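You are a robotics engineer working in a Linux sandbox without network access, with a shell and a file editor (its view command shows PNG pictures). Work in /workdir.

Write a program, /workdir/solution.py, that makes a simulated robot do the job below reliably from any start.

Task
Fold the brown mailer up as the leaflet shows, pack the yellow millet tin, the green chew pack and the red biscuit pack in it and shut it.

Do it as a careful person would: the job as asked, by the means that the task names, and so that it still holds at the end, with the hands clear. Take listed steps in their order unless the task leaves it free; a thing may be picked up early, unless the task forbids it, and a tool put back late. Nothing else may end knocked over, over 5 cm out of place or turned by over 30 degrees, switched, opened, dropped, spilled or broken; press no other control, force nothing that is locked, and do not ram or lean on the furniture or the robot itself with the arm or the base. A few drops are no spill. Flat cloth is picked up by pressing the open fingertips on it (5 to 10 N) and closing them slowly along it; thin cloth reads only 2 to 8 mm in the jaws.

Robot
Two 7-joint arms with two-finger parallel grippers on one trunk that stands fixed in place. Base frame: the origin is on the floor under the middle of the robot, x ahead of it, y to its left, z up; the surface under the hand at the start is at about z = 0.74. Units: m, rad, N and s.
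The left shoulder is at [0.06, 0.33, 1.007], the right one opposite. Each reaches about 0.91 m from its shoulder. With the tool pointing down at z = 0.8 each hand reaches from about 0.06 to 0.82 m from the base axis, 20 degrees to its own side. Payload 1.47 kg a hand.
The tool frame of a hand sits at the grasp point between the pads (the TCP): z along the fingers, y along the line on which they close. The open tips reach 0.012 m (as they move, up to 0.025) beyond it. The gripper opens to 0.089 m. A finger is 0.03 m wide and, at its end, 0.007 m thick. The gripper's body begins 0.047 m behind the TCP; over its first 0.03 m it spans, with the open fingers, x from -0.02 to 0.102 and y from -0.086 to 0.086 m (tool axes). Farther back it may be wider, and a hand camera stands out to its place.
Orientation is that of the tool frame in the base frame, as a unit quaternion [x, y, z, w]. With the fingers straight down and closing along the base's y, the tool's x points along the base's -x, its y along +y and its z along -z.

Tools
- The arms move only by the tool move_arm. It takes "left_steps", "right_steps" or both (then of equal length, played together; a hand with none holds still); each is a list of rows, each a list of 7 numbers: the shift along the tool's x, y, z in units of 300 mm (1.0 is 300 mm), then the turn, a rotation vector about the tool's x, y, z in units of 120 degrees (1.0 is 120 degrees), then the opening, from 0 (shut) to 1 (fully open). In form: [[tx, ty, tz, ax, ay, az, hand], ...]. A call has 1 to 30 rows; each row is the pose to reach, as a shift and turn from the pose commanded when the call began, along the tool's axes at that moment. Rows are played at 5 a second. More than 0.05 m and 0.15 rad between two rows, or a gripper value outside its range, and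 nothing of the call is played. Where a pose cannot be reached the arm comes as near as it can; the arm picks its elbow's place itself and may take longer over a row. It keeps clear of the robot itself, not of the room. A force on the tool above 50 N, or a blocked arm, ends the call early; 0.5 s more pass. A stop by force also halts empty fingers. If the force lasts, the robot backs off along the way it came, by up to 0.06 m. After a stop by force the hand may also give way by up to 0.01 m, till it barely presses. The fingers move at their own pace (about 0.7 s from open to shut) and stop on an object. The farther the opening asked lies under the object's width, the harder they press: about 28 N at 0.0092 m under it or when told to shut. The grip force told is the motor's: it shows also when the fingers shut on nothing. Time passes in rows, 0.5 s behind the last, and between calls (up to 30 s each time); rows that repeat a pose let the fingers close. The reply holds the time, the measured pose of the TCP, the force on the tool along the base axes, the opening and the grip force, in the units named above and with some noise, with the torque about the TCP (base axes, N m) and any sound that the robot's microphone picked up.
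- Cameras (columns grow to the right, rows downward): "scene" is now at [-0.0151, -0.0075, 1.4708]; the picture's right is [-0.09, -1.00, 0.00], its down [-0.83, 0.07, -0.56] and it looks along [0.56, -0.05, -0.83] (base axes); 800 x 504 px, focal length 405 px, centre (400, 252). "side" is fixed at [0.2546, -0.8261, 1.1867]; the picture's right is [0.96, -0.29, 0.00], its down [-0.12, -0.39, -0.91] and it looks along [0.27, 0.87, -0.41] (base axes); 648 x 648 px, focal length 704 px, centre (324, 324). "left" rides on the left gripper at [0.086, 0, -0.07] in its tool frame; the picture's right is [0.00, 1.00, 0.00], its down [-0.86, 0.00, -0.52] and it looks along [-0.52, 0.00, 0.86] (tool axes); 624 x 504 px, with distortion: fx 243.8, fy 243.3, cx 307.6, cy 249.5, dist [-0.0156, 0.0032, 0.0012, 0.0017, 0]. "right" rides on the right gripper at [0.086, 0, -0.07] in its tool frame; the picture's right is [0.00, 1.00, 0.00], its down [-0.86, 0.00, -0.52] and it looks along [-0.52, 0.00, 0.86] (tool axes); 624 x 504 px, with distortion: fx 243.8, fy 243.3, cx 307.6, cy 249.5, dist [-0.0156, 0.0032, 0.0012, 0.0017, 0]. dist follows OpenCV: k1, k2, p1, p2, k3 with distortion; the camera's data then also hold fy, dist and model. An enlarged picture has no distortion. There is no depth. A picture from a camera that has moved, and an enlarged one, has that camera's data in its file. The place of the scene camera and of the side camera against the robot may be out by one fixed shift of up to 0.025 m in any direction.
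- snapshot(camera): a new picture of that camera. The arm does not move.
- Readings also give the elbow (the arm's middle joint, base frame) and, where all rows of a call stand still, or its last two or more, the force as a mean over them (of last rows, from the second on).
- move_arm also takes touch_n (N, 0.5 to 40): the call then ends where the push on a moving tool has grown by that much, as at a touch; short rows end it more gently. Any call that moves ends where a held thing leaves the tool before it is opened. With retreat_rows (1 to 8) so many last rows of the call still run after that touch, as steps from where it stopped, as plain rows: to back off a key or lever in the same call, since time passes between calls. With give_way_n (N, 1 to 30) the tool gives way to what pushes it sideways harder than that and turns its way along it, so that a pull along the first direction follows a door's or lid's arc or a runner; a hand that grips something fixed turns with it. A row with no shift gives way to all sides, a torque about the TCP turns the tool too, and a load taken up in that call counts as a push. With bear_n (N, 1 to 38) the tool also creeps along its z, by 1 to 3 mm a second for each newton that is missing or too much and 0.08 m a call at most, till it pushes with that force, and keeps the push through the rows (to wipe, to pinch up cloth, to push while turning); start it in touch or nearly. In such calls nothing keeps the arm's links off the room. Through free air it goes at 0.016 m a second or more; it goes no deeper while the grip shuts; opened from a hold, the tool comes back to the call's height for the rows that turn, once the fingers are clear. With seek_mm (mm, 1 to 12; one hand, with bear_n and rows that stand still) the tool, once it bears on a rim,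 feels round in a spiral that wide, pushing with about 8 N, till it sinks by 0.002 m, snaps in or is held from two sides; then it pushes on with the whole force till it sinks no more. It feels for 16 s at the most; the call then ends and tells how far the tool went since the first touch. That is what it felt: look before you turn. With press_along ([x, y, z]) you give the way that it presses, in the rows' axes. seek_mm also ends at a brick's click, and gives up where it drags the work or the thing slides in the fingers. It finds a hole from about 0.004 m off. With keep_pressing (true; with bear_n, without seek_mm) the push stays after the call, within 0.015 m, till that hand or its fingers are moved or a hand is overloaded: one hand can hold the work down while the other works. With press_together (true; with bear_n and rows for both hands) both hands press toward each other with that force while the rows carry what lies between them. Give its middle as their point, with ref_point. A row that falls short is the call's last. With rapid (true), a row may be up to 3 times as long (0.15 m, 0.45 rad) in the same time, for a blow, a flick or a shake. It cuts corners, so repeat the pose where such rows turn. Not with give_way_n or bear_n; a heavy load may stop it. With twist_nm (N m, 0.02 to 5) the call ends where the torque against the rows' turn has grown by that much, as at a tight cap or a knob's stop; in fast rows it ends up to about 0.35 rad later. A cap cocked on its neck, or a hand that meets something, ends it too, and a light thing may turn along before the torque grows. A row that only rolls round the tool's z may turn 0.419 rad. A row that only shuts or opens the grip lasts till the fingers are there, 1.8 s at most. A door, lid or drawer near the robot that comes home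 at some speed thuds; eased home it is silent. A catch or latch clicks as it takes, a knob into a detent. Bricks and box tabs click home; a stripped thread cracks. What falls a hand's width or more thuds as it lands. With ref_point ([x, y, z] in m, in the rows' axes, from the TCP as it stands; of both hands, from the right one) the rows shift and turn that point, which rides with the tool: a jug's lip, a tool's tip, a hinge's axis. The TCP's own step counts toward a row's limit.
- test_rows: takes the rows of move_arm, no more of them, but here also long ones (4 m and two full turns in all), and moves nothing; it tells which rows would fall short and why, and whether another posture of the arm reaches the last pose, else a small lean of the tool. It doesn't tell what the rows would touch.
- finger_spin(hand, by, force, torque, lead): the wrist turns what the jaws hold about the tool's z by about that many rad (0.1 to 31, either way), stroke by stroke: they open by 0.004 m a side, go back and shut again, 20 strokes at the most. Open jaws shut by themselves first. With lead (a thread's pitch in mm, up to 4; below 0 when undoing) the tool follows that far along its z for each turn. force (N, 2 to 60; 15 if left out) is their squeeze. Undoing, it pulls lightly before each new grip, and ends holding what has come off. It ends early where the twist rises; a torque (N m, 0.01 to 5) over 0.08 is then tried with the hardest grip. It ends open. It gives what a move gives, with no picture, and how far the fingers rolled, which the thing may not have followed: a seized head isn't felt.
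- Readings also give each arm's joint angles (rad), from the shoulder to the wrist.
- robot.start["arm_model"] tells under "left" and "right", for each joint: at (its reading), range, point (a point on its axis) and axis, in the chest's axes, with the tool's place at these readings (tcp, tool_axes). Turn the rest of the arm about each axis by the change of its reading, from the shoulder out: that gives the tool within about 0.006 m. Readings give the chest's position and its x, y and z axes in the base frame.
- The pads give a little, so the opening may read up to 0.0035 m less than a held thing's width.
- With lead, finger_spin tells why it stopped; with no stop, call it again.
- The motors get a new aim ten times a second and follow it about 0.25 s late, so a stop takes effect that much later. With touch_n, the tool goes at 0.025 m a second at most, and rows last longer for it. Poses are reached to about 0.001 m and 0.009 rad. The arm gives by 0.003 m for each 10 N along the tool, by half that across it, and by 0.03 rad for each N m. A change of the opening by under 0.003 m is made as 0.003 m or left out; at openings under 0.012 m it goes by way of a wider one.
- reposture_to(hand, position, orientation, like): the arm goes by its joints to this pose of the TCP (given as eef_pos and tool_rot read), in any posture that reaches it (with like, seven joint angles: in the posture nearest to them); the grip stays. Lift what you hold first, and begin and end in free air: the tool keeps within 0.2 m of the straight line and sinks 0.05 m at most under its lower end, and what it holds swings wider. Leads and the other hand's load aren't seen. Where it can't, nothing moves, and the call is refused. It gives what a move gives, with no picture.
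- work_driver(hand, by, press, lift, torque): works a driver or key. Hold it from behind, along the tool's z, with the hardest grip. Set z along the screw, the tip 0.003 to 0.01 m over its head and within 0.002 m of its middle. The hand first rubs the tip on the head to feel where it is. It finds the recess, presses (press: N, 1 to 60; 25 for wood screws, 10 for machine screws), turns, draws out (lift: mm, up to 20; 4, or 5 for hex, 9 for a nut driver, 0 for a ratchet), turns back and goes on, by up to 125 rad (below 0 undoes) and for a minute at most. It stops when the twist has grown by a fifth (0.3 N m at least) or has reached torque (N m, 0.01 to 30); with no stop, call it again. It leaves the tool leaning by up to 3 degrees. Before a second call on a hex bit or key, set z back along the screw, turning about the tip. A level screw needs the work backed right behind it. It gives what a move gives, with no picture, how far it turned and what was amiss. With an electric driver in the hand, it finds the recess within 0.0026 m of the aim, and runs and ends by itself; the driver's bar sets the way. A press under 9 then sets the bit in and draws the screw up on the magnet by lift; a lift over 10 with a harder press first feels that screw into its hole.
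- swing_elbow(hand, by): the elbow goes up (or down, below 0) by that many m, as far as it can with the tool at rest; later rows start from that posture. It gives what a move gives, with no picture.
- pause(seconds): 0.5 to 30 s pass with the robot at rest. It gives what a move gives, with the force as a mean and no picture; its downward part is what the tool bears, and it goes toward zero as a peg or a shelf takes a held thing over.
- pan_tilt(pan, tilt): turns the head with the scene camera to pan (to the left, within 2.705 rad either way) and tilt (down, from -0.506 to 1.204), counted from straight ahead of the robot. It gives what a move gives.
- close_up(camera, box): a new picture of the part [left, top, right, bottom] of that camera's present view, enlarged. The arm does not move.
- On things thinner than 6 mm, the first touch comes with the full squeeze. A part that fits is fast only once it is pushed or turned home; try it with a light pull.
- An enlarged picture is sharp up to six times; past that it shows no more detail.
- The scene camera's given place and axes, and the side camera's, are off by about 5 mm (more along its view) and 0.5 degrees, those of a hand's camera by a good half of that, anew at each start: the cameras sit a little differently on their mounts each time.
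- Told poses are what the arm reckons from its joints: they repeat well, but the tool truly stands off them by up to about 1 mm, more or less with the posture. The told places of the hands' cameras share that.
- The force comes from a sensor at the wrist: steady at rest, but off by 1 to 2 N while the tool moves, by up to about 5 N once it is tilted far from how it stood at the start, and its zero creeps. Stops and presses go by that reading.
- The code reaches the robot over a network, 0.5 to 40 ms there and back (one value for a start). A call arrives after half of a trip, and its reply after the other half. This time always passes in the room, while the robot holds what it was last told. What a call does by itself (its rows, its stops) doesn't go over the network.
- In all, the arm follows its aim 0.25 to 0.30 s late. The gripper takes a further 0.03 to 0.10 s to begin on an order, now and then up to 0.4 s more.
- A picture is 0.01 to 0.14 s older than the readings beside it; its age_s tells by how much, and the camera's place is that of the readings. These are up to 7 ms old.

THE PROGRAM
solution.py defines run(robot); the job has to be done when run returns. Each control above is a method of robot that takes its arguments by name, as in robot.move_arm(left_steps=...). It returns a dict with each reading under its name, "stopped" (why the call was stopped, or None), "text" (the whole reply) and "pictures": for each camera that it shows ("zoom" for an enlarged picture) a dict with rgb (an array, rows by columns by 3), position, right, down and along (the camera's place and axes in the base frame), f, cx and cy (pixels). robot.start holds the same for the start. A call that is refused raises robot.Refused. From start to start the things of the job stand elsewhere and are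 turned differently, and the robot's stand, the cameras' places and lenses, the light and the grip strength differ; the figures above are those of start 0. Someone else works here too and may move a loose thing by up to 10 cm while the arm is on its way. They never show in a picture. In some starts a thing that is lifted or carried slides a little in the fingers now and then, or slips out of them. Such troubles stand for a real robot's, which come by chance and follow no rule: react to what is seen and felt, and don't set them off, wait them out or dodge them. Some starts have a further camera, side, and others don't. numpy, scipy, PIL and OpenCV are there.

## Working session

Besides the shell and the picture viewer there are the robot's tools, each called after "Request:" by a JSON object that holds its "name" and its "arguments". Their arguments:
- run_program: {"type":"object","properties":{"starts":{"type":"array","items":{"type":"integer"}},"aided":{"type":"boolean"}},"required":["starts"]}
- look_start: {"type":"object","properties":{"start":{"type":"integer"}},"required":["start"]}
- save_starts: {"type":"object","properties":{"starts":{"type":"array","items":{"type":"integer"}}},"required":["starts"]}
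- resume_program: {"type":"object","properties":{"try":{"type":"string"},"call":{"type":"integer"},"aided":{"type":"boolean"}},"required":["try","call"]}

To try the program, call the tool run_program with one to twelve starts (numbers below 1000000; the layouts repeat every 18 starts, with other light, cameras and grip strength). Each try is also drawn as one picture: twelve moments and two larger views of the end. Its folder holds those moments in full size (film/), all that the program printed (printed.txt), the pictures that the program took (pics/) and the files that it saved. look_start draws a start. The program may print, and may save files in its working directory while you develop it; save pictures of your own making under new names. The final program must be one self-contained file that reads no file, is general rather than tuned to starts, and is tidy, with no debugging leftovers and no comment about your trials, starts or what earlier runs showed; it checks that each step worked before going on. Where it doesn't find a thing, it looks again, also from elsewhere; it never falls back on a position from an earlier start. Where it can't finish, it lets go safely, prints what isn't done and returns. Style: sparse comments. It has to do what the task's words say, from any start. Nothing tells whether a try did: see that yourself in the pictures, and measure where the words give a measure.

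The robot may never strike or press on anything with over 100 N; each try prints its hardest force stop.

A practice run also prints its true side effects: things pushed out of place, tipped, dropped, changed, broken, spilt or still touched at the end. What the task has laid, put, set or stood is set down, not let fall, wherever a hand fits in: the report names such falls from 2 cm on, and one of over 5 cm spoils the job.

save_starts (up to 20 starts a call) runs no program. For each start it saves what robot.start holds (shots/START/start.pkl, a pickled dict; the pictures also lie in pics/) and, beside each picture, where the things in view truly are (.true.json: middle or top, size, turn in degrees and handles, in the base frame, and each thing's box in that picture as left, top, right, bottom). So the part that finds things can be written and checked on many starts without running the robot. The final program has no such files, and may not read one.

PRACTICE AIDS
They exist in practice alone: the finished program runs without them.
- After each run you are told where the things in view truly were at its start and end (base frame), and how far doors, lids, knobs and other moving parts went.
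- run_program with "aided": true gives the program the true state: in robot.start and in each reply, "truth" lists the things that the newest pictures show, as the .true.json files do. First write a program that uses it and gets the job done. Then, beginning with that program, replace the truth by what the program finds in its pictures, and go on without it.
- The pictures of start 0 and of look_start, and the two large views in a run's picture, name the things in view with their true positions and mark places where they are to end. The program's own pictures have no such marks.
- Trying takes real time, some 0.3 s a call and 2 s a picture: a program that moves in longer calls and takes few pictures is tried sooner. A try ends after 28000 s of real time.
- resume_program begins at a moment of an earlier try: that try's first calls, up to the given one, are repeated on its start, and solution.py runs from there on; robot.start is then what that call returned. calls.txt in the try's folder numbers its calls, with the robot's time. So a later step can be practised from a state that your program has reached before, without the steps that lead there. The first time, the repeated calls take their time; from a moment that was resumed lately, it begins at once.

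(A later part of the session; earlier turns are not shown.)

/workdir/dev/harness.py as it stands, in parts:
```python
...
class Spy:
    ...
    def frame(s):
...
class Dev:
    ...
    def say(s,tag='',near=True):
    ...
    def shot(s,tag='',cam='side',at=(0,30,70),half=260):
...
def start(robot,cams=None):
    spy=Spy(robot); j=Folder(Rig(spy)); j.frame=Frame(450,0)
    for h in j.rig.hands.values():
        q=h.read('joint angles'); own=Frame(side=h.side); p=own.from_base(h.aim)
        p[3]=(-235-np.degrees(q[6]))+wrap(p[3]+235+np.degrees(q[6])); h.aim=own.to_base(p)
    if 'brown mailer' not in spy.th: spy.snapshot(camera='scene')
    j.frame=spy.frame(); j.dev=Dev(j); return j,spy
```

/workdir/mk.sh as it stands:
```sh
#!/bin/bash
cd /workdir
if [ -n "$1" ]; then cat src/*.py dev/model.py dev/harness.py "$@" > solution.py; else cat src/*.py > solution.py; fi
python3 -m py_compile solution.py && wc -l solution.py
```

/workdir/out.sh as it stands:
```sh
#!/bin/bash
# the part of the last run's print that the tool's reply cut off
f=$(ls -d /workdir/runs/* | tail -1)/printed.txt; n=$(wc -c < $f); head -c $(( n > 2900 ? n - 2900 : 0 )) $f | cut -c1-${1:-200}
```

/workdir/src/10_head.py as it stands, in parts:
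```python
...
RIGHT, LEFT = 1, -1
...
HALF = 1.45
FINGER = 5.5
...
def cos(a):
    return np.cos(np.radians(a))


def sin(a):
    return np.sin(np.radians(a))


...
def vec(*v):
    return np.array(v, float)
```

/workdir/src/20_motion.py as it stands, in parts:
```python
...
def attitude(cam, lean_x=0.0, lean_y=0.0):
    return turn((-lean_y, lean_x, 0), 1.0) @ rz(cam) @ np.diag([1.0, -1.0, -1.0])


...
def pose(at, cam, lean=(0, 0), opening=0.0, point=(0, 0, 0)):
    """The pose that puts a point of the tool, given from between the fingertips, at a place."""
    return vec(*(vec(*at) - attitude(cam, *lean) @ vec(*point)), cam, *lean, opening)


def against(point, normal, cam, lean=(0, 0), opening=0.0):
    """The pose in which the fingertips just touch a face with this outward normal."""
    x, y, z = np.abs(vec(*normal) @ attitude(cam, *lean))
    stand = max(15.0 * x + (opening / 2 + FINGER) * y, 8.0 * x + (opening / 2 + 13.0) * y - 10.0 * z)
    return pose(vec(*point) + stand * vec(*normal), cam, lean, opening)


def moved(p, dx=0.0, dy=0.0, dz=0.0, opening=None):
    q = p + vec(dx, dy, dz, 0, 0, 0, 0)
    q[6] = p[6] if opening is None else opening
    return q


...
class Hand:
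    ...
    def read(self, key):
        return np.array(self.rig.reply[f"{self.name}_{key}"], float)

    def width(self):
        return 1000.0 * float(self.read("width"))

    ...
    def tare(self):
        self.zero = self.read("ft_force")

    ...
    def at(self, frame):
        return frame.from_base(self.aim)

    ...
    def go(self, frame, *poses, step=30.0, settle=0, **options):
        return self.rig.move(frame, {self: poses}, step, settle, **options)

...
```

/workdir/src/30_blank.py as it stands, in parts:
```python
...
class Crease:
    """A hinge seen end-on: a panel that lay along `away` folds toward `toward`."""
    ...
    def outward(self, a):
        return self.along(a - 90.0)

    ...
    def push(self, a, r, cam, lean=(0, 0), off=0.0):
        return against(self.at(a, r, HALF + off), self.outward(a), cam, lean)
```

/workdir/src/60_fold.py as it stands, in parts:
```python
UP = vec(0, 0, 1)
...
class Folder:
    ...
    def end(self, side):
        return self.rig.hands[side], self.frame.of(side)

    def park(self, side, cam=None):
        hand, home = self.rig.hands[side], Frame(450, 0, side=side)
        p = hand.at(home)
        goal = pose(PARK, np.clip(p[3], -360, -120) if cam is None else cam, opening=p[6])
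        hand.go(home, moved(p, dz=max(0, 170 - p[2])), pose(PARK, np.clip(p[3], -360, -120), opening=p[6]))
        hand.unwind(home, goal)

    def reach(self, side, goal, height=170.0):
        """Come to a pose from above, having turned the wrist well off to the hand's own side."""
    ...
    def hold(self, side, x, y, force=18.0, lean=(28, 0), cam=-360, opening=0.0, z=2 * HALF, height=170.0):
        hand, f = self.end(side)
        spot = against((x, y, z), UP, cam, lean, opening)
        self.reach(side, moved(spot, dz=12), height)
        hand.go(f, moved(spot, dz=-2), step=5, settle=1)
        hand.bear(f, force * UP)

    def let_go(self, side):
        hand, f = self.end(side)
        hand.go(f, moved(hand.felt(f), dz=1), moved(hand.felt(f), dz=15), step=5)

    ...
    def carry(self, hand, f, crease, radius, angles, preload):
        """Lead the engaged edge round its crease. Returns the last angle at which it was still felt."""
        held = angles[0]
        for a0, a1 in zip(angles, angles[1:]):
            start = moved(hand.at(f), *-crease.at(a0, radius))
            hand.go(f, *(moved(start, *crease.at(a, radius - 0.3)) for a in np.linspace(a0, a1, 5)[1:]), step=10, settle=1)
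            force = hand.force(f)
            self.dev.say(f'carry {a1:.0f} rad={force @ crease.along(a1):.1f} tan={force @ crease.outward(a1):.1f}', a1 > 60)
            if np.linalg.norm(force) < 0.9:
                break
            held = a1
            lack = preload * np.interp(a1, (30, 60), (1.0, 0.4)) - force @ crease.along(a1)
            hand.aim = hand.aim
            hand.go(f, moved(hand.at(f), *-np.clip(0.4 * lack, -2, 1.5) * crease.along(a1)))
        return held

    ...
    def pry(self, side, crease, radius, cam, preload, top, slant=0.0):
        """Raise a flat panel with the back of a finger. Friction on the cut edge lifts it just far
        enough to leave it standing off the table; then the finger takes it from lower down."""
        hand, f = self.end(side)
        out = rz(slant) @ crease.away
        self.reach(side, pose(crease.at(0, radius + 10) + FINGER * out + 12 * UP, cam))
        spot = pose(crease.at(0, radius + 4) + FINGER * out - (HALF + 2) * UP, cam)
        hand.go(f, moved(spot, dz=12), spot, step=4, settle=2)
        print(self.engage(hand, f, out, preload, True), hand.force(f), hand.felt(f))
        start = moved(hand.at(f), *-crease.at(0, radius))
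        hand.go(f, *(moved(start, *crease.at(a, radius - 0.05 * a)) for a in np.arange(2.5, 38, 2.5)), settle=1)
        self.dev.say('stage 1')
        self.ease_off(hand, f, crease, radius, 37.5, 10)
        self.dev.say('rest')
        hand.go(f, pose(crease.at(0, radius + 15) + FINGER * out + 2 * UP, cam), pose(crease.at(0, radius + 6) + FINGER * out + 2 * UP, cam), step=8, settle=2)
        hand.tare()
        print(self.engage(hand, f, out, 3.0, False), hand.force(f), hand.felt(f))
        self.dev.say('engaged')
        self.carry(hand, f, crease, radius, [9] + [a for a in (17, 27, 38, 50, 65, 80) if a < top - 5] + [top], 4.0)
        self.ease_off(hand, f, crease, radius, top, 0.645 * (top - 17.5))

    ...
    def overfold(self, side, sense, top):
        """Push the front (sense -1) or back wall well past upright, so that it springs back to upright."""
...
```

Request:
{"name": "run_program", "arguments": {"starts": [0], "aided": true}}

```text
start 0: the program ran to its end; ended at 213 s after 123 calls; force stops 0; side effects: none; picture: runs/022_start0/film.png
truly, at the start (base frame, m): brown mailer middle [0.453, -0.07, 0.741], turned -69.0 degrees; yellow millet tin middle [0.6, 0.274, 0.748], turned 97.0 degrees; brown mailer inside top [0.457, -0.068, 0.743], turned -69.0 degrees; green chew pack middle [0.386, -0.354, 0.748], turned 30.0 degrees; red biscuit pack middle [0.571, -0.404, 0.748], turned -151.0 degrees; brown mailer left wall top middle [0.393, 0.087, 0.741], turned to 0.0 degrees (shut 90.0, open 0.0); brown mailer left inner wall middle [0.38, 0.12, 0.741], turned to 0.0 degrees (shut 90.0, open 0.0); brown mailer left outer wall middle [0.406, 0.053, 0.741], turned to -0.0 degrees (shut 90.0, open 0.0); brown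 mailer right front ear middle [0.414, -0.213, 0.741], turned to -0.0 degrees (shut 90.0, open 0.0); brown mailer left front ear middle [0.328, 0.011, 0.741], turned to -0.0 degrees (shut 90.0, open 0.0); brown mailer left back ear middle [0.493, 0.074, 0.741], turned to 0.0 degrees (shut 90.0, open 0.0); brown mailer right outer wall middle [0.501, -0.192, 0.741], turned to -0.0 degrees (shut 90.0, open 0.0); brown mailer right wall top middle [0.514, -0.226, 0.741], turned to 0.0 degrees (shut 90.0, open 0.0); brown mailer right inner wall middle [0.527, -0.26, 0.741], turned to 0.0 degrees (shut 90.0, open 0.0); brown mailer front wall middle [0.37, -0.102, 0.741], turned to 0.0 degrees (shut 90.0, open 0.0); brown mailer left lid wing middle [0.579, 0.098, 0.741], turned to 0.0 degrees (shut 90.0, open 0.0)
truly, at the end (base frame, m): brown mailer middle [0.415, -0.005, 0.768], turned -87.0 degrees; yellow millet tin middle [0.6, 0.274, 0.748], turned 97.0 degrees; brown mailer inside top [0.419, -0.004, 0.768], turned -87.0 degrees; green chew pack middle [0.386, -0.354, 0.748], turned 30.0 degrees; red biscuit pack middle [0.571, -0.404, 0.748], turned -151.0 degrees; brown mailer right front ear middle [0.378, -0.127, 0.825], turned to -1.4 degrees (shut 90.0, open 0.0); brown mailer left front ear middle [0.364, 0.113, 0.825], turned to -1.4 degrees (shut 90.0, open 0.0); brown mailer left inner wall middle [0.403, 0.199, 0.767], turned to 0.7 degrees (shut 90.0, open 0.0); brown mailer right inner wall middle [0.426, -0.208, 0.769], turned to -0.0 degrees (shut 90.0, open 0.0); brown mailer left wall top middle [0.405, 0.163, 0.768], turned to -1.6 degrees (shut 90.0, open 0.0); brown mailer right wall top middle [0.424, -0.172, 0.768], turned to 0.3 degrees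 (shut 90.0, open 0.0); brown mailer left outer wall middle [0.407, 0.127, 0.768], turned to -0.1 degrees (shut 90.0, open 0.0); brown mailer right outer wall middle [0.422, -0.136, 0.768], turned to 0.2 degrees (shut 90.0, open 0.0); brown mailer left back ear middle [0.49, 0.12, 0.742], turned to 0.0 degrees (shut 90.0, open 0.0); brown mailer right back ear middle [0.503, -0.12, 0.742], turned to 0.0 degrees (shut 90.0, open 0.0); brown mailer left lid wing middle [0.579, 0.116, 0.742], turned to 0.0 degrees (shut 90.0, open 0.0)
truly, parts that move: brown mailer left wall top turns from 90 (shut) to 0 (open) degrees: 0 at the start, -4.4 to 0.3 on the way, -1.6 at the end; brown mailer left inner wall turns from 90 (shut) to 0 (open) degrees: 0 at the start, 0 to 3.6 on the way, 0.7 at the end; brown mailer left outer wall turns from 90 (shut) to 0 (open) degrees: -0 at the start, -1.1 to 0.2 on the way, -0.1 at the end; brown mailer right front ear turns from 90 (shut) to 0 (open) degrees: -0 at the start, -14.8 to -0 on the way, -1.4 at the end; brown mailer left front ear turns from 90 (shut) to 0 (open) degrees: -0 at the start, -14.8 to -0 on the way, -1.4 at the end; brown mailer left back ear turns from 90 (shut) to 0 (open) degrees: 0 at the start, 0 to 0.1 on the way, 0 at the end; brown mailer right outer wall turns from 90 (shut) to 0 (open) degrees: -0 at the start, -0 to 0.2 on the way, 0.2 at the end; brown mailer right wall top turns from 90 (shut) to 0 (open) degrees: 0 at the start, 0 to 0.3 on the way, 0.3 at the end
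.8  2.2 22.7]
#58 122 d[1.1 3. ]/1.1 front=118 Fr[-0.3 -2.7  0.8] Fl[ 0.7  2.3 23. ] !l:link-front6,body-front7
#59 126 d[1.1 3. ]/1.1 front=122 Fr[-1.2 -2.6  0.6] Fl[ 0.6  2.1 22.9] !l:link-front4,body-front4
#60 over 135 d[1.1 3. ]/1.1 front=132 Fr[-0.7 -2.8  1.3] Fl[ 0.6  2.1 23. ] !l:link-front7
#61 over 141 d[1.1 3. ]/1.1 RfE=-4 LfE=-4 front=137 Fr[-0.1 -4.7  2. ] Fl[ 0.7  2.4 22.7]
#62 over 147 d[1.1 3. ]/1.1 RfE=-15 LfE=-15 front=142 Fr[ 0.4 -6.6  3.8] Fl[ 0.6  2.3 22.7]
#64 free d[1.1 3. ]/1.1 front=77 Fl[ 1.2  2.8 22.1]
#71 hold d[1.7 3.1]/1.4 front=77 Fl[-1.2 -0.5 18.7]
True [1.4 6.9 1.7] [ 121.1  219.7    0.  -379.3    0.1   -0.6    0. ]
#81 stage 1 d[-0.5 -1.2]/-0.3 front=77 back=27 Rwing=9 lid=14 Fr[1.8 6.1 2.2] Fl[-2.2 -2.4 19.9]
#82 rest d[-0.5 -1.2]/-0.3 front=77 back=5 Fl[-2.3 -2.5 20. ]
True [-0.3  3.6  0.5] [ 121.6  225.8    4.8 -379.     0.2   -0.3    0. ]
#85 engaged d[-0.5 -1.2]/-0.3 front=77 back=6 Fr[-0.3  3.6  0.5] Fl[-2.  -2.3 19.8]
#86 carry 17 rad=5.8 tan=0.6 d[-0.3 -1. ]/-0.6 front=77 back=12 Rwing=4 lid=2 Fr[0.6 5.8 1.1] Fl[-2.3 -2.6 20. ]
#88 carry 27 rad=6.5 tan=1.0 d[-0.1 -1.4]/-0.9 front=77 back=18 Rwing=8 lid=7 Fr[1.1 6.2 2.1] Fl[-2.2 -2.7 20. ]
#90 carry 38 rad=6.0 tan=1.7 d[-0.1 -1.4]/-0.9 front=77 back=26 Rwing=10 lid=12 Fr[0.7 5.8 2.3] Fl[-2.2 -2.5 20. ]
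#92 carry 50 rad=6.1 tan=1.3 d[-0.1 -1.4]/-0.9 front=77 back=37 Rwing=10 lid=14 Fr[1.7 4.9 3.8] Fl[-2.3 -2.7 20. ]
#94 carry 65 rad=1.5 tan=0.9 d[-0.1 -1.4]/-0.9 front=77 back=55 Rwing=10 lid=12 Fr[1.4 1.4 1. ] Fl[-2.2 -2.9 20.1]
#96 carry 80 rad=0.2 tan=0.6 d[-0.1 -1.4]/-0.9 front=77 back=72 Rwing=9 lid=10 Fl[-2.3 -2.6 20. ]
#97 back up d[-0.1 -1.4]/-0.9 front=77 back=26 Fr[-0.2 -1.  -0.2] Fl[-1.7 -2.5 19.3]
#106 hold d[0.3 4.6]/0.0 tilt20 Ltop=-4 Linner=3 front=75 back~=26 Fl[-0.6 -0.4 19.4]
#108 at wall d[ 0.2 -2.7]/-0.9 tilt20 Ltop=-4 Linner=3 front~=75 back=27 Fl[-0.5 -0.3 19.9]
#110 122 d[0.4 0.2]/-0.2 tilt20 Ltop=-4 Linner=3 front=75 back~=27 Fl[-0.3 -0.2 19.4]
#111 126 d[ 0.4 -0.6]/-0.2 tilt20 Ltop=-4 Linner=3 front=75 back=27 Fl[-0.2  0.  19. ]
#112 over 135 d[ 0.4 -0.6]/-0.2 tilt20 Ltop=-4 Linner=3 front=75 back=27 Fl[-0.2  0.  19.2]
#113 over 141 d[ 0.4 -0.6]/-0.2 tilt20 Ltop=-4 Linner=3 front=75 back=27 Fl[-0.3 -0.1 19.1]
#114 over 147 d[ 0.4 -0.6]/-0.2 tilt20 Ltop=-4 Linner=3 front=75 back=27 Fl[-0.3  0.  19.4]
#117 free d[0.4 0.2]/-0.2 tilt20 Ltop=-4 Linner=4 front=75 back~=27 Fl[-0.  -0.1 19.1]
#122 end d[0.2 2.3]/-0.3 tilt28 Ltop=-2 front~=75 back~=27
```

```bash
cd /workdir; ./out.sh
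```

```text
#14 dragged d[14.1 14.3]/5.6  Fr[1.6 3.1 7. ] Fl[ 3.1 -0.6  6.4]
#26 dragged d[3.  4.6]/2.0  Fr[1.2 2.2 4.9] Fl[ 2.4 -0.   6.4]
#33 look d[0. 0.]/0.0 
#39 hold d[0.  0.3]/-0.0  Fl[-1.5 -1.6 24.2]
True [ 0.4 -5.2  0.2] [  50.4 -135.2   -8.4 -270.1   -0.1  -11.9    0. ]
#45 carry 8 rad=2.4 tan=2.4 d[0.4 0.6]/0.3 front=7 Fr[ 0.4 -2.7 -2. ] Fl[-0.8 -0.8 23.8]
#47 carry 16 rad=3.6 tan=3.9 d[0.9 1.8]/0.6 tilt1 front=12 Fr[ 1.8 -4.6 -2.7] Fl[-1.   0.1 23.6]
#49 carry 26 rad=6.2 tan=4.8 d
```

```bash
cd /workdir
python3 - <<'E'
p='/workdir/src/20_motion.py'
s=open(p).read()
a=s.index('def against('); b=s.index('def moved(')
s=s[:a]+'''def against(point, normal, cam, lean=(0, 0), opening=0.0, finger=0):
    """The pose in which the fingertips, or the one on that side of the tool's y, just touch a face."""
    x, y, z = vec(*normal) @ attitude(cam, *lean)
    middle = finger * (opening + FINGER) / 2
    stand = max(max(15.0 * abs(x) - (s * opening / 2 - middle) * y,
                    15.0 * abs(x) - (s * (opening / 2 + FINGER) - middle) * y,
                    8.0 * abs(x) - (s * (opening / 2 + 13.0) - middle) * y + 10.0 * z)
                for s in ([finger] if finger else [-1, 1]))
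    return pose(vec(*point) + stand * vec(*normal), cam, lean, opening, (0, middle, 0))


'''+s[b:]
open(p,'w').write(s)
p='/workdir/src/60_fold.py'
s=open(p).read()
s=s.replace('''            if np.linalg.norm(force) < 0.9:''','''            if np.linalg.norm(force) < 0.5:''').replace("            hand.aim = hand.aim\n","")
s=s.replace('''        hand.go(f, pose(crease.at(0, radius + 15) + FINGER * out + 2 * UP, cam), pose(crease.at(0, radius + 6) + FINGER * out + 2 * UP, cam), step=8, settle=2)
        hand.tare()
''','''        hand.go(f, pose(crease.at(0, radius + 18) + FINGER * out + 2 * UP, cam), step=8, settle=2)
        hand.tare()
        hand.go(f, pose(crease.at(0, radius + 7) + FINGER * out + 2 * UP, cam), step=4, settle=1)
''')
s+='''
    def fold_ear(self, side, sense, wall, top):
        hand, f = self.end(side)
        crease = Crease((95, sense * (56.3 + 36 * cos(wall)), HALF + 36 * sin(wall)), (1, 0, 0),
                        (0, -sense * sin(wall), cos(wall)))

        def finger(a, r=38.0):
            return crease.push(a, r, -270, (55, -sense * np.interp(a, (60, 150), (0, 12))))

        self.reach(side, moved(finger(-30), 60, 0, 15))
        hand.go(f, finger(-30), step=15)
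        self.dev.say('at ear')
        for a0, a1 in ((-30, 90), (90, top)):
            hand.go(f, *(finger(a) for a in np.linspace(a0, a1, 12)), step=8, settle=1)
            self.dev.say(f'ear {a1}')
        hand.go(f, *(finger(a) for a in np.linspace(top, 80, 8)), moved(finger(80), 50, 0, 35), step=10)
        self.dev.say('free')

    def roll(self, side):
        """Stand the outer wall up, turn the inner wall over it with one finger while the other backs it, and pinch."""
        hand, f = self.end(side)
        outer = Crease((98.3, 0, HALF), (1, 0, 0))
        top, inner = Crease((98.3, 0, 67.55), (0, 0, 1), (-1, 0, 0)), Crease((91.7, 0, 67.55), (0, 0, 1), (-1, 0, 0))

        def finger(crease, a, r, out, opening):
            return against(crease.at(a, r, HALF), crease.outward(a), -270, (out, -24), opening, -1)

        def backed(a):
            out, opening = np.interp(a, (90, 170), (20, 0)), 50.0
            for _ in range(4):
                p = finger(inner, a, 46, out, opening)
                opening += 100.2 - (p[:3] + attitude(*p[3:6]) @ vec(0, opening / 2, 0))[0]
            return p

        wide = backed(90)[6]
        self.reach(side, finger(outer, 30, 165, 25, wide), 0)
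        hand.go(f, *(finger(outer, a, np.interp(a, (30, 80), (130, 119)), np.interp(a, (50, 90), (25, 20)), wide)
                     for a in np.linspace(30, 90, 10)), step=12, settle=1)
        self.dev.say('outer up'); self.dev.shot('outer up', at=(60, 0, 70), half=170)
        for a0, a1 in ((0, 45), (45, 90)):
            hand.go(f, *(finger(top, a, 52.6, 20, wide) for a in np.linspace(a0, a1, 6)), step=8, settle=1)
            self.dev.say(f'roll {a1}')
        self.dev.shot('roll 90', at=(60, 0, 70), half=170)
        for a0, a1 in ((90, 115), (115, 140), (140, 160), (160, 172)):
            hand.go(f, *(backed(a) for a in np.linspace(a0, a1, 6)), step=5, settle=1)
            self.dev.say(f'roll {a1} w={hand.width():.1f} g={hand.read("finger_force")}')
        self.dev.shot('roll 172', at=(60, 0, 70), half=170)
        p = backed(180)
        hand.go(f, p, moved(p, opening=0), settle=3)
        self.dev.say(f'pinch w={hand.width():.1f}')
        hand.go(f, moved(p, opening=30), settle=2)
        self.dev.say('open')
        hand.go(f, moved(p, 0, -30, 70, opening=30))
        self.dev.say('free'); self.dev.shot('rolled', at=(60, 0, 70), half=170)
'''
open(p,'w').write(s)
E
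cat > dev/t1.py <<'E'
def slide(j,side,dy):
    hand,f=j.end(side); j.hold(side,0,-3,force=6,height=0); hand.go(f,moved(hand.at(f),0,dy*1.2),step=6,settle=1); j.let_go(side); j.frame=j.rig.robot.frame()
def run(robot):
    j,spy=start(robot); d=j.dev
    j.hold(LEFT,0,-3,height=0); d.say('hold'); j.frame=spy.frame()
    j.pry(RIGHT,Crease((120,56.3,HALF),(0,1,0)),158.4,-379,6,100,-19); d.say('back up')
    j.let_go(LEFT); j.hold(LEFT,185,0,force=20,opening=88,lean=(25,0)); d.say('hold'); j.frame=spy.frame()
    j.overfold(RIGHT,1,150)
    j.park(RIGHT,-270); j.let_go(LEFT); j.hold(LEFT,0,-3,force=6); j.let_go(LEFT); slide(j,LEFT,80); d.say('CHECK walls'); d.shot('walls')
    for s in (RIGHT,LEFT):
        j.hold(-s,20,-3,force=14); j.frame=spy.frame()
        j.fold_ear(s,-1,spy.ang['front'],165); j.fold_ear(s,1,spy.ang['back'],165)
        j.park(s,-360); j.let_go(-s); j.park(-s,-270); spy.snapshot(camera='scene'); d.say('CHECK ears'); d.shot('ears',at=(0,0,50),half=200)
E
./mk.sh dev/t1.py; sed -n 62,68p runs/022_start0/calls.txt
```

```text
620 solution.py
62 103.0 s move_arm
63 103.0 s close_up
64 106.6 s move_arm
65 108.7 s move_arm
66 110.4 s move_arm
67 111.8 s move_arm
68 112.9 s move_arm
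```

Request:
{"name": "resume_program", "arguments": {"try": "022_start0", "call": 65, "aided": true}}

```text
start 0: the program ran to its end; ended at 336 s after 107 calls; force stops 0; side effects: none; picture: runs/023_start0/film.png
truly, at the start (base frame, m): brown mailer middle [0.453, -0.07, 0.741], turned -69.0 degrees; yellow millet tin middle [0.6, 0.274, 0.748], turned 97.0 degrees; brown mailer inside top [0.457, -0.068, 0.743], turned -69.0 degrees; green chew pack middle [0.386, -0.354, 0.748], turned 30.0 degrees; red biscuit pack middle [0.571, -0.404, 0.748], turned -151.0 degrees; brown mailer left wall top middle [0.393, 0.087, 0.741], turned to 0.0 degrees (shut 90.0, open 0.0); brown mailer left inner wall middle [0.38, 0.12, 0.741], turned to 0.0 degrees (shut 90.0, open 0.0); brown mailer left outer wall middle [0.406, 0.053, 0.741], turned to -0.0 degrees (shut 90.0, open 0.0); brown mailer right front ear middle [0.414, -0.213, 0.741], turned to -0.0 degrees (shut 90.0, open 0.0); brown mailer left front ear middle [0.328, 0.011, 0.741], turned to -0.0 degrees (shut 90.0, open 0.0); brown mailer left back ear middle [0.493, 0.074, 0.741], turned to 0.0 degrees (shut 90.0, open 0.0); brown mailer right outer wall middle [0.501, -0.192, 0.741], turned to -0.0 degrees (shut 90.0, open 0.0); brown mailer right wall top middle [0.514, -0.226, 0.741], turned to 0.0 degrees (shut 90.0, open 0.0); brown mailer right inner wall middle [0.527, -0.26, 0.741], turned to 0.0 degrees (shut 90.0, open 0.0); brown mailer front wall middle [0.37, -0.102, 0.741], turned to 0.0 degrees (shut 90.0, open 0.0); brown mailer left lid wing middle [0.579, 0.098, 0.741], turned to 0.0 degrees (shut 90.0, open 0.0)
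truly, at the end (base frame, m): brown mailer middle [0.476, -0.011, 0.741], turned -87.0 degrees; yellow millet tin middle [0.6, 0.274, 0.748], turned 97.0 degrees; brown mailer inside top [0.48, -0.011, 0.743], turned -87.0 degrees; green chew pack middle [0.386, -0.354, 0.748], turned 30.0 degrees; red biscuit pack middle [0.571, -0.404, 0.748], turned -151.0 degrees; brown mailer right lid wing middle [0.579, -0.114, 0.856], turned to 33.8 degrees (shut 90.0, open 0.0); brown mailer left lid wing middle [0.58, 0.106, 0.851], turned to 1.1 degrees (shut 90.0, open 0.0); brown mailer right front ear middle [0.431, -0.113, 0.781], turned to 78.5 degrees (shut 90.0, open 0.0); brown mailer right inner wall middle [0.486, -0.214, 0.742], turned to -0.0 degrees (shut 90.0, open 0.0); brown mailer left inner wall middle [0.467, 0.192, 0.742], turned to 0.5 degrees (shut 90.0, open 0.0); brown mailer right wall top middle [0.485, -0.179, 0.742], turned to 0.2 degrees (shut 90.0, open 0.0); brown mailer right back ear middle [0.53, -0.111, 0.781], turned to 73.6 degrees (shut 90.0, open 0.0); brown mailer left wall top middle [0.468, 0.157, 0.742], turned to -0.5 degrees (shut 90.0, open 0.0); brown mailer left front ear middle [0.422, 0.084, 0.781], turned to 82.8 degrees (shut 90.0, open 0.0); brown mailer left back ear middle [0.52, 0.091, 0.781], turned to 78.5 degrees (shut 90.0, open 0.0); brown mailer right outer wall middle [0.483, -0.142, 0.742], turned to 0.0 degrees (shut 90.0, open 0.0)
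truly, parts that move: brown mailer left wall top turns from 90 (shut) to 0 (open) degrees: 0 at the start, -0.6 to 0.3 on the way, -0.5 at the end; brown mailer left inner wall turns from 90 (shut) to 0 (open) degrees: 0 at the start, 0 to 0.7 on the way, 0.5 at the end; brown mailer left outer wall turns from 90 (shut) to 0 (open) degrees: -0 at the start, -0 to 0.3 on the way, 0.1 at the end; brown mailer right front ear turns from 90 (shut) to 0 (open) degrees: -0 at the start, -14.8 to 151.5 on the way, 78.5 at the end; brown mailer left front ear turns from 90 (shut) to 0 (open) degrees: -0 at the start, -14.8 to 159.2 on the way, 82.8 at the end; brown mailer left back ear turns from 90 (shut) to 0 (open) degrees: 0 at the start, -8.2 to 150.7 on the way, 78.5 at the end; brown mailer right outer wall turns from 90 (shut) to 0 (open) degrees: -0 at the start, -0 to 0.1 on the way, 0 at the end; brown mailer right wall top turns from 90 (shut) to 0 (open) degrees: 0 at the start, 0 to 0.3 on the way, 0.2 at the end
/-0.2 back=125 front~=77 Rwing=10 Fr[0.5 1.6 1.2] Fl[ 0.2 -1.3 21. ]
#44 over 135 d[-0.  -0.4]/-0.2 back=134 front~=77 Rwing=10 Fr[-0.1  2.3  0.8] Fl[-0.  -1.7 21.5]
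#45 over 141 d[-0.1 -0.9]/-0.4 back=137 front~=77 LbE=-2 RbE=-2 Rwing=10 Fr[0.3 2.6 4.7] Fl[-0.2 -1.9 22.1]
#46 over 150 d[-0.1 -0.9]/-0.4 back=141 front~=77 LbE=-8 RbE=-8 Rwing=10 Fr[ 1.1  3.1 11.1] Fl[ 0.3 -1.5 21.3]
#50 free d[ 0.5 -1.2]/-0.7 back~=74 front=77 Rwing=9 Fl[-0.  -1.3 21.2]
#63 CHECK walls d[0. 0.]/0.0 back=70 front=77 Rwing=9 !l:link-lid3,body-lid5
#70 at ear d[0. 0.]/0.0 back=70 front=77 Rwing~=9 Fl[-0.7 -0.4 12.3]
#71 ear 90 d[0. 0.]/0.0 back=70 front=88 RfE=89 Rwing=9 Fr[ 1.  -0.1  0.5] Fl[-0.6 -0.1 12.2] !l:link-front0,body-front2
#72 ear 165 d[0. 0.]/0.0 back=70 front=64 RfE=152 Rwing~=9 Fr[0.5 0.6 0.9] Fl[-0.6  0.1 12.3] !r:cam-RbE5,cam-Rwing0
#73 free d[0. 0.]/0.0 back=70 front=63 RfE=79 Rwing~=9 Fl[-0.8 -0.2 12.3]
#75 at ear d[0. 0.]/0.0 back=70 front=63 RfE~=79 Rwing=9 Fl[-0.3 -0.3 12.4] !r:link-Rwing5,body-Rwing6
#76 ear 90 d[-1.6  2.2]/1.5 back=88 front=63 RfE=79 RbE=84 Rwing=16 Fr[ 5.8  0.7 -0.2] Fl[-1.8  1.3 11.8] !r:body-Rwing0 !l:link-back6,body-back7,link-lid6,body-lid8,body-Lwing8
#77 ear 165 d[-3.8  5. ]/3.5 back=70 front=63 RfE=79 lid=3 RbE=142 Rwing=70 Fr[ 2.3 -0.5  1.9] Fl[-3.7  2.9 11.2] !r:body-Rwing0
#78 free d[-3.6  5. ]/3.5 back=71 front=63 RfE=79 lid~=3 RbE=74 Rwing=34 Fl[-3.8  2.7 11.5]
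#84 CHECK ears d[-3.1  4.8]/3.2 back~=71 front~=63 RfE=78 RbE=74 Rwing=34
#92 at ear d[0. 0.]/0.0 back=71 front=63 RfE=78 RbE=74 Rwing~=34 Fr[-0.2 -1.  13.2] !lz11link
#93 ear 90 d[0. 0.]/0.0 back=71 front=81 RfE=78 LfE=88 RbE=74 Rwing~=34 Fr[-0.1 -1.1 13.3] Fl[-1.  -0.  -0.6] !r:link-front0,body-front0
#94 ear 165 d[0. 0.]/0.0 back=71 front=60 RfE=78 LfE=159 RbE=74 Rwing~=34 Fr[ 0.2 -1.1 13.5] Fl[-0.8  1.  -0.2]
#95 free d[0.  0.2]/0.0 back=71 front=61 RfE=78 LfE=83 RbE=74 Rwing~=34 Fr[ 0.1 -0.8 12.8]
#97 at ear d[0.  0.2]/0.0 back=71 front=61 RfE=78 LfE~=83 RbE=74 Rwing~=34 Fr[-0.5 -0.6 12.6] !l:link-Lwing0,body-Lwing5
#98 ear 90 d[0.  0.2]/0.0 back=88 front=61 RfE=78 LbE=89 LfE=83 RbE=74 Rwing~=34 Fr[-0.1 -1.  13.3] !r:body-Rwing0 !l:body-Lwing8
#99 ear 165 d[0.7 1. ]/-0.6 back=63 front=61 RfE=78 LbE=151 LfE=83 RbE=74 Rwing~=34 Fr[ 0.6 -0.3 13.2] Fl[-3.1 -0.   0.9] !l:cam-Lwing0
#100 free d[0.7 1. ]/-0.6 back=64 front=61 RfE=78 LbE=78 LfE=83 RbE=74 Rwing~=34 Fr[ 1.3 -0.7 14.1]
#106 CHECK ears d[0.5 0.5]/-0.3 back~=64 front~=61 RfE=78 LbE=78 LfE=83 RbE=74 Rwing=34
```

```bash
cd /workdir; ./out.sh
```

```text
#4 hold d[0.  0.2]/-0.2 front=77 Fl[-1.5 -1.6 17.2]
True [0.8 6.1 2. ] [ 120.9  220.7   -0.1 -379.3   -0.1   -0.6    0. ]
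#13 stage 1 d[-0.2 -0.8]/-0.1 back=27 front=77 lid=14 Rwing=9 Fr[1.3 6.2 1.7] Fl[-1.7 -2.3 17.6]
#14 rest d[-0.2 -0.8]/-0.1 back=5 front=77 Fl[-1.7 -2.3 17.7]
True [1.5 2.2 0.1] [ 122.2  226.3    4.  -379.1   -0.    -0.2    0. ]
#17 engaged d[-0.2 -0.8]/-0.1 back=5 front=77 Fr[1.5 2.2 0.1] Fl[-1.6 -2.1 17.5]
#18 carry 17 rad=4.7 tan=1.1 d[-0.2 -0.8]/-0.1 back=12 front=77 lid=2 Rwing=4 Fr[0.6 4.9 0.3] Fl[-1.7 -2.4 17.7]
#20 carry 27 rad=6.7 tan=1.6 d[ 0.1 -1.2]/-0.5 back=18 front=77 lid=7 Rwing=8 Fr[1.4 6.7 1.6] Fl[-2.  -2.6 17.6]
#22 carry 38 rad=6.4 tan=2.2 d[ 0.1 -1.2]/-0.5 back=26 front=77 lid=12 Rwing=10 Fr[0.9 6.5 2.2] Fl[-1.7 -2.7 17.6]
#24 carry 50 rad=6.4 tan=2.2 d[ 0.1 -1.2]/-0.5 back=36 front=77 lid=14 Rwing=11 Fr[2.1 5.8 3.5] Fl[-1.7 -2.6 17.7]
#26 carry 65 rad=2.0 tan=1.7 d[ 0.1 -1.2]/-0.5 back=54 front=77 lid=12 Rwing=10 Fr[1.8 2.4 1.1] Fl[-1.7 -2.6 17.6]
#28 carry 80 rad=-0.0 tan=1.5 d[ 0.1 -1. ]/-0.7 back=72 front=77 lid=10 Rwing=10 Fr[ 0.4  1.5 -0.3] Fl[-1.8 -2.5 17.8]
#30 carry 100 rad=-0.5 tan=4.0 d[ 0.3 -1.8]/-1.7 back=90 front=77 lid=5 Rwing=26 Fr[1.6 4.  0.2] Fl[-1.3 -3.4 16.9] !r:body-flap7 !l:
```

```bash
cd /workdir
tail -3 runs/023_start0/calls.txt; cat > dev/t2.py <<'E'
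def run(robot):
    j,spy=start(robot); d=j.dev; s=LEFT
    j.hold(-s,10,-8,lean=(25,-5)); d.say('hold'); j.frame=spy.frame()
    j.pry(s,Crease((98.3,0,HALF),(1,0,0)),138,-270,5.5,80); d.say('side up')
    j.frame=spy.frame()
    j.roll(s)
    j.park(s); j.let_go(-s); j.park(-s); d.say('end'); d.shot('end',at=(0,0,50),half=170)
E
sed -i "s/self.dev.shot('\([a-z 0-9]*\)', at=(60, 0, 70), half=170)/self.dev.shot('\1', 'scene', at=(60 * side, 0, 50), half=170)/" src/60_fold.py; ./mk.sh dev/t2.py
```

```text
170 336.0 s reposture_to
171 336.1 s snapshot
172 336.1 s close_up
614 solution.py
```

View /workdir/runs/023_start0/shots.png

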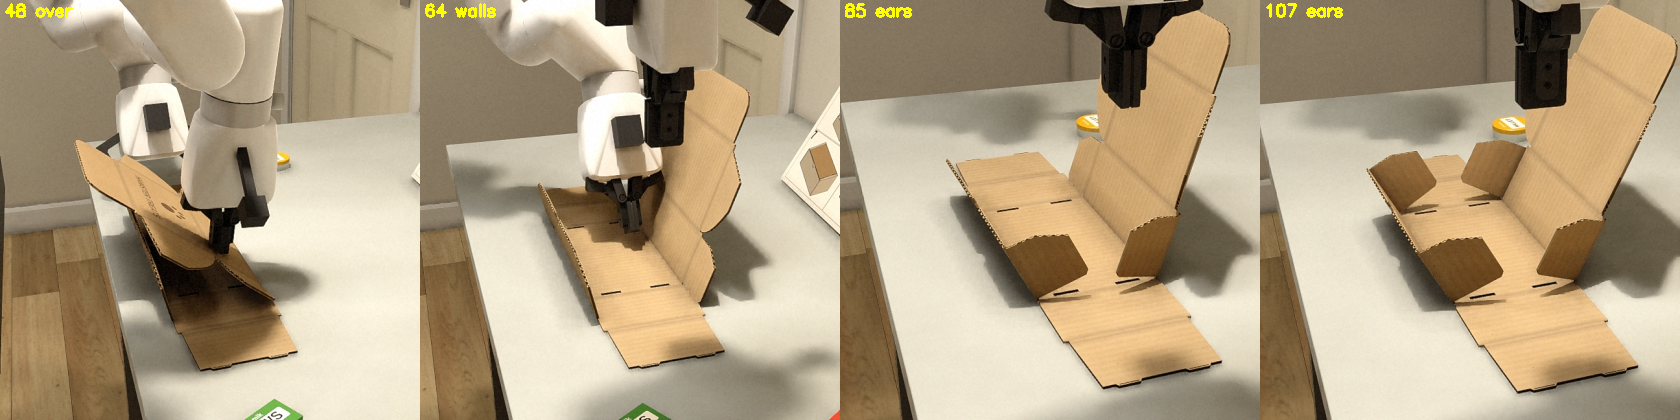

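```bash
cd /workdir; ls; ls runs; wc -l src/*.py dev/*.py
```

```text
__pycache__
dev
geo.py
mk.sh
out.sh
pics
runs
shots
solution.py
src
start0
summ.py
002_start0
003_start0
004_start4
005_start4
006_start4
007_start4
008_start16
009_start16
010_start4
011_start4
012_start4
013_start4
014_start4
015_start16
016_start0
017_start0
018_start0
019_start0
020_start0
021_start0
022_start0
023_start0
   44 src/10_head.py
  165 src/20_motion.py
   61 src/30_blank.py
  183 src/60_fold.py
   21 dev/e1.py
   17 dev/e2.py
   20 dev/e3.py
   27 dev/e4.py
   31 dev/e5.py
   34 dev/e6.py
   14 dev/e7.py
   86 dev/harness.py
   45 dev/ik.py
   82 dev/lib0.py
   68 dev/model.py
   11 dev/mont.py
   15 dev/rect.py
   18 dev/sil.py
   13 dev/t1.py
    7 dev/t2.py
   12 dev/tops.py
  974 total
```

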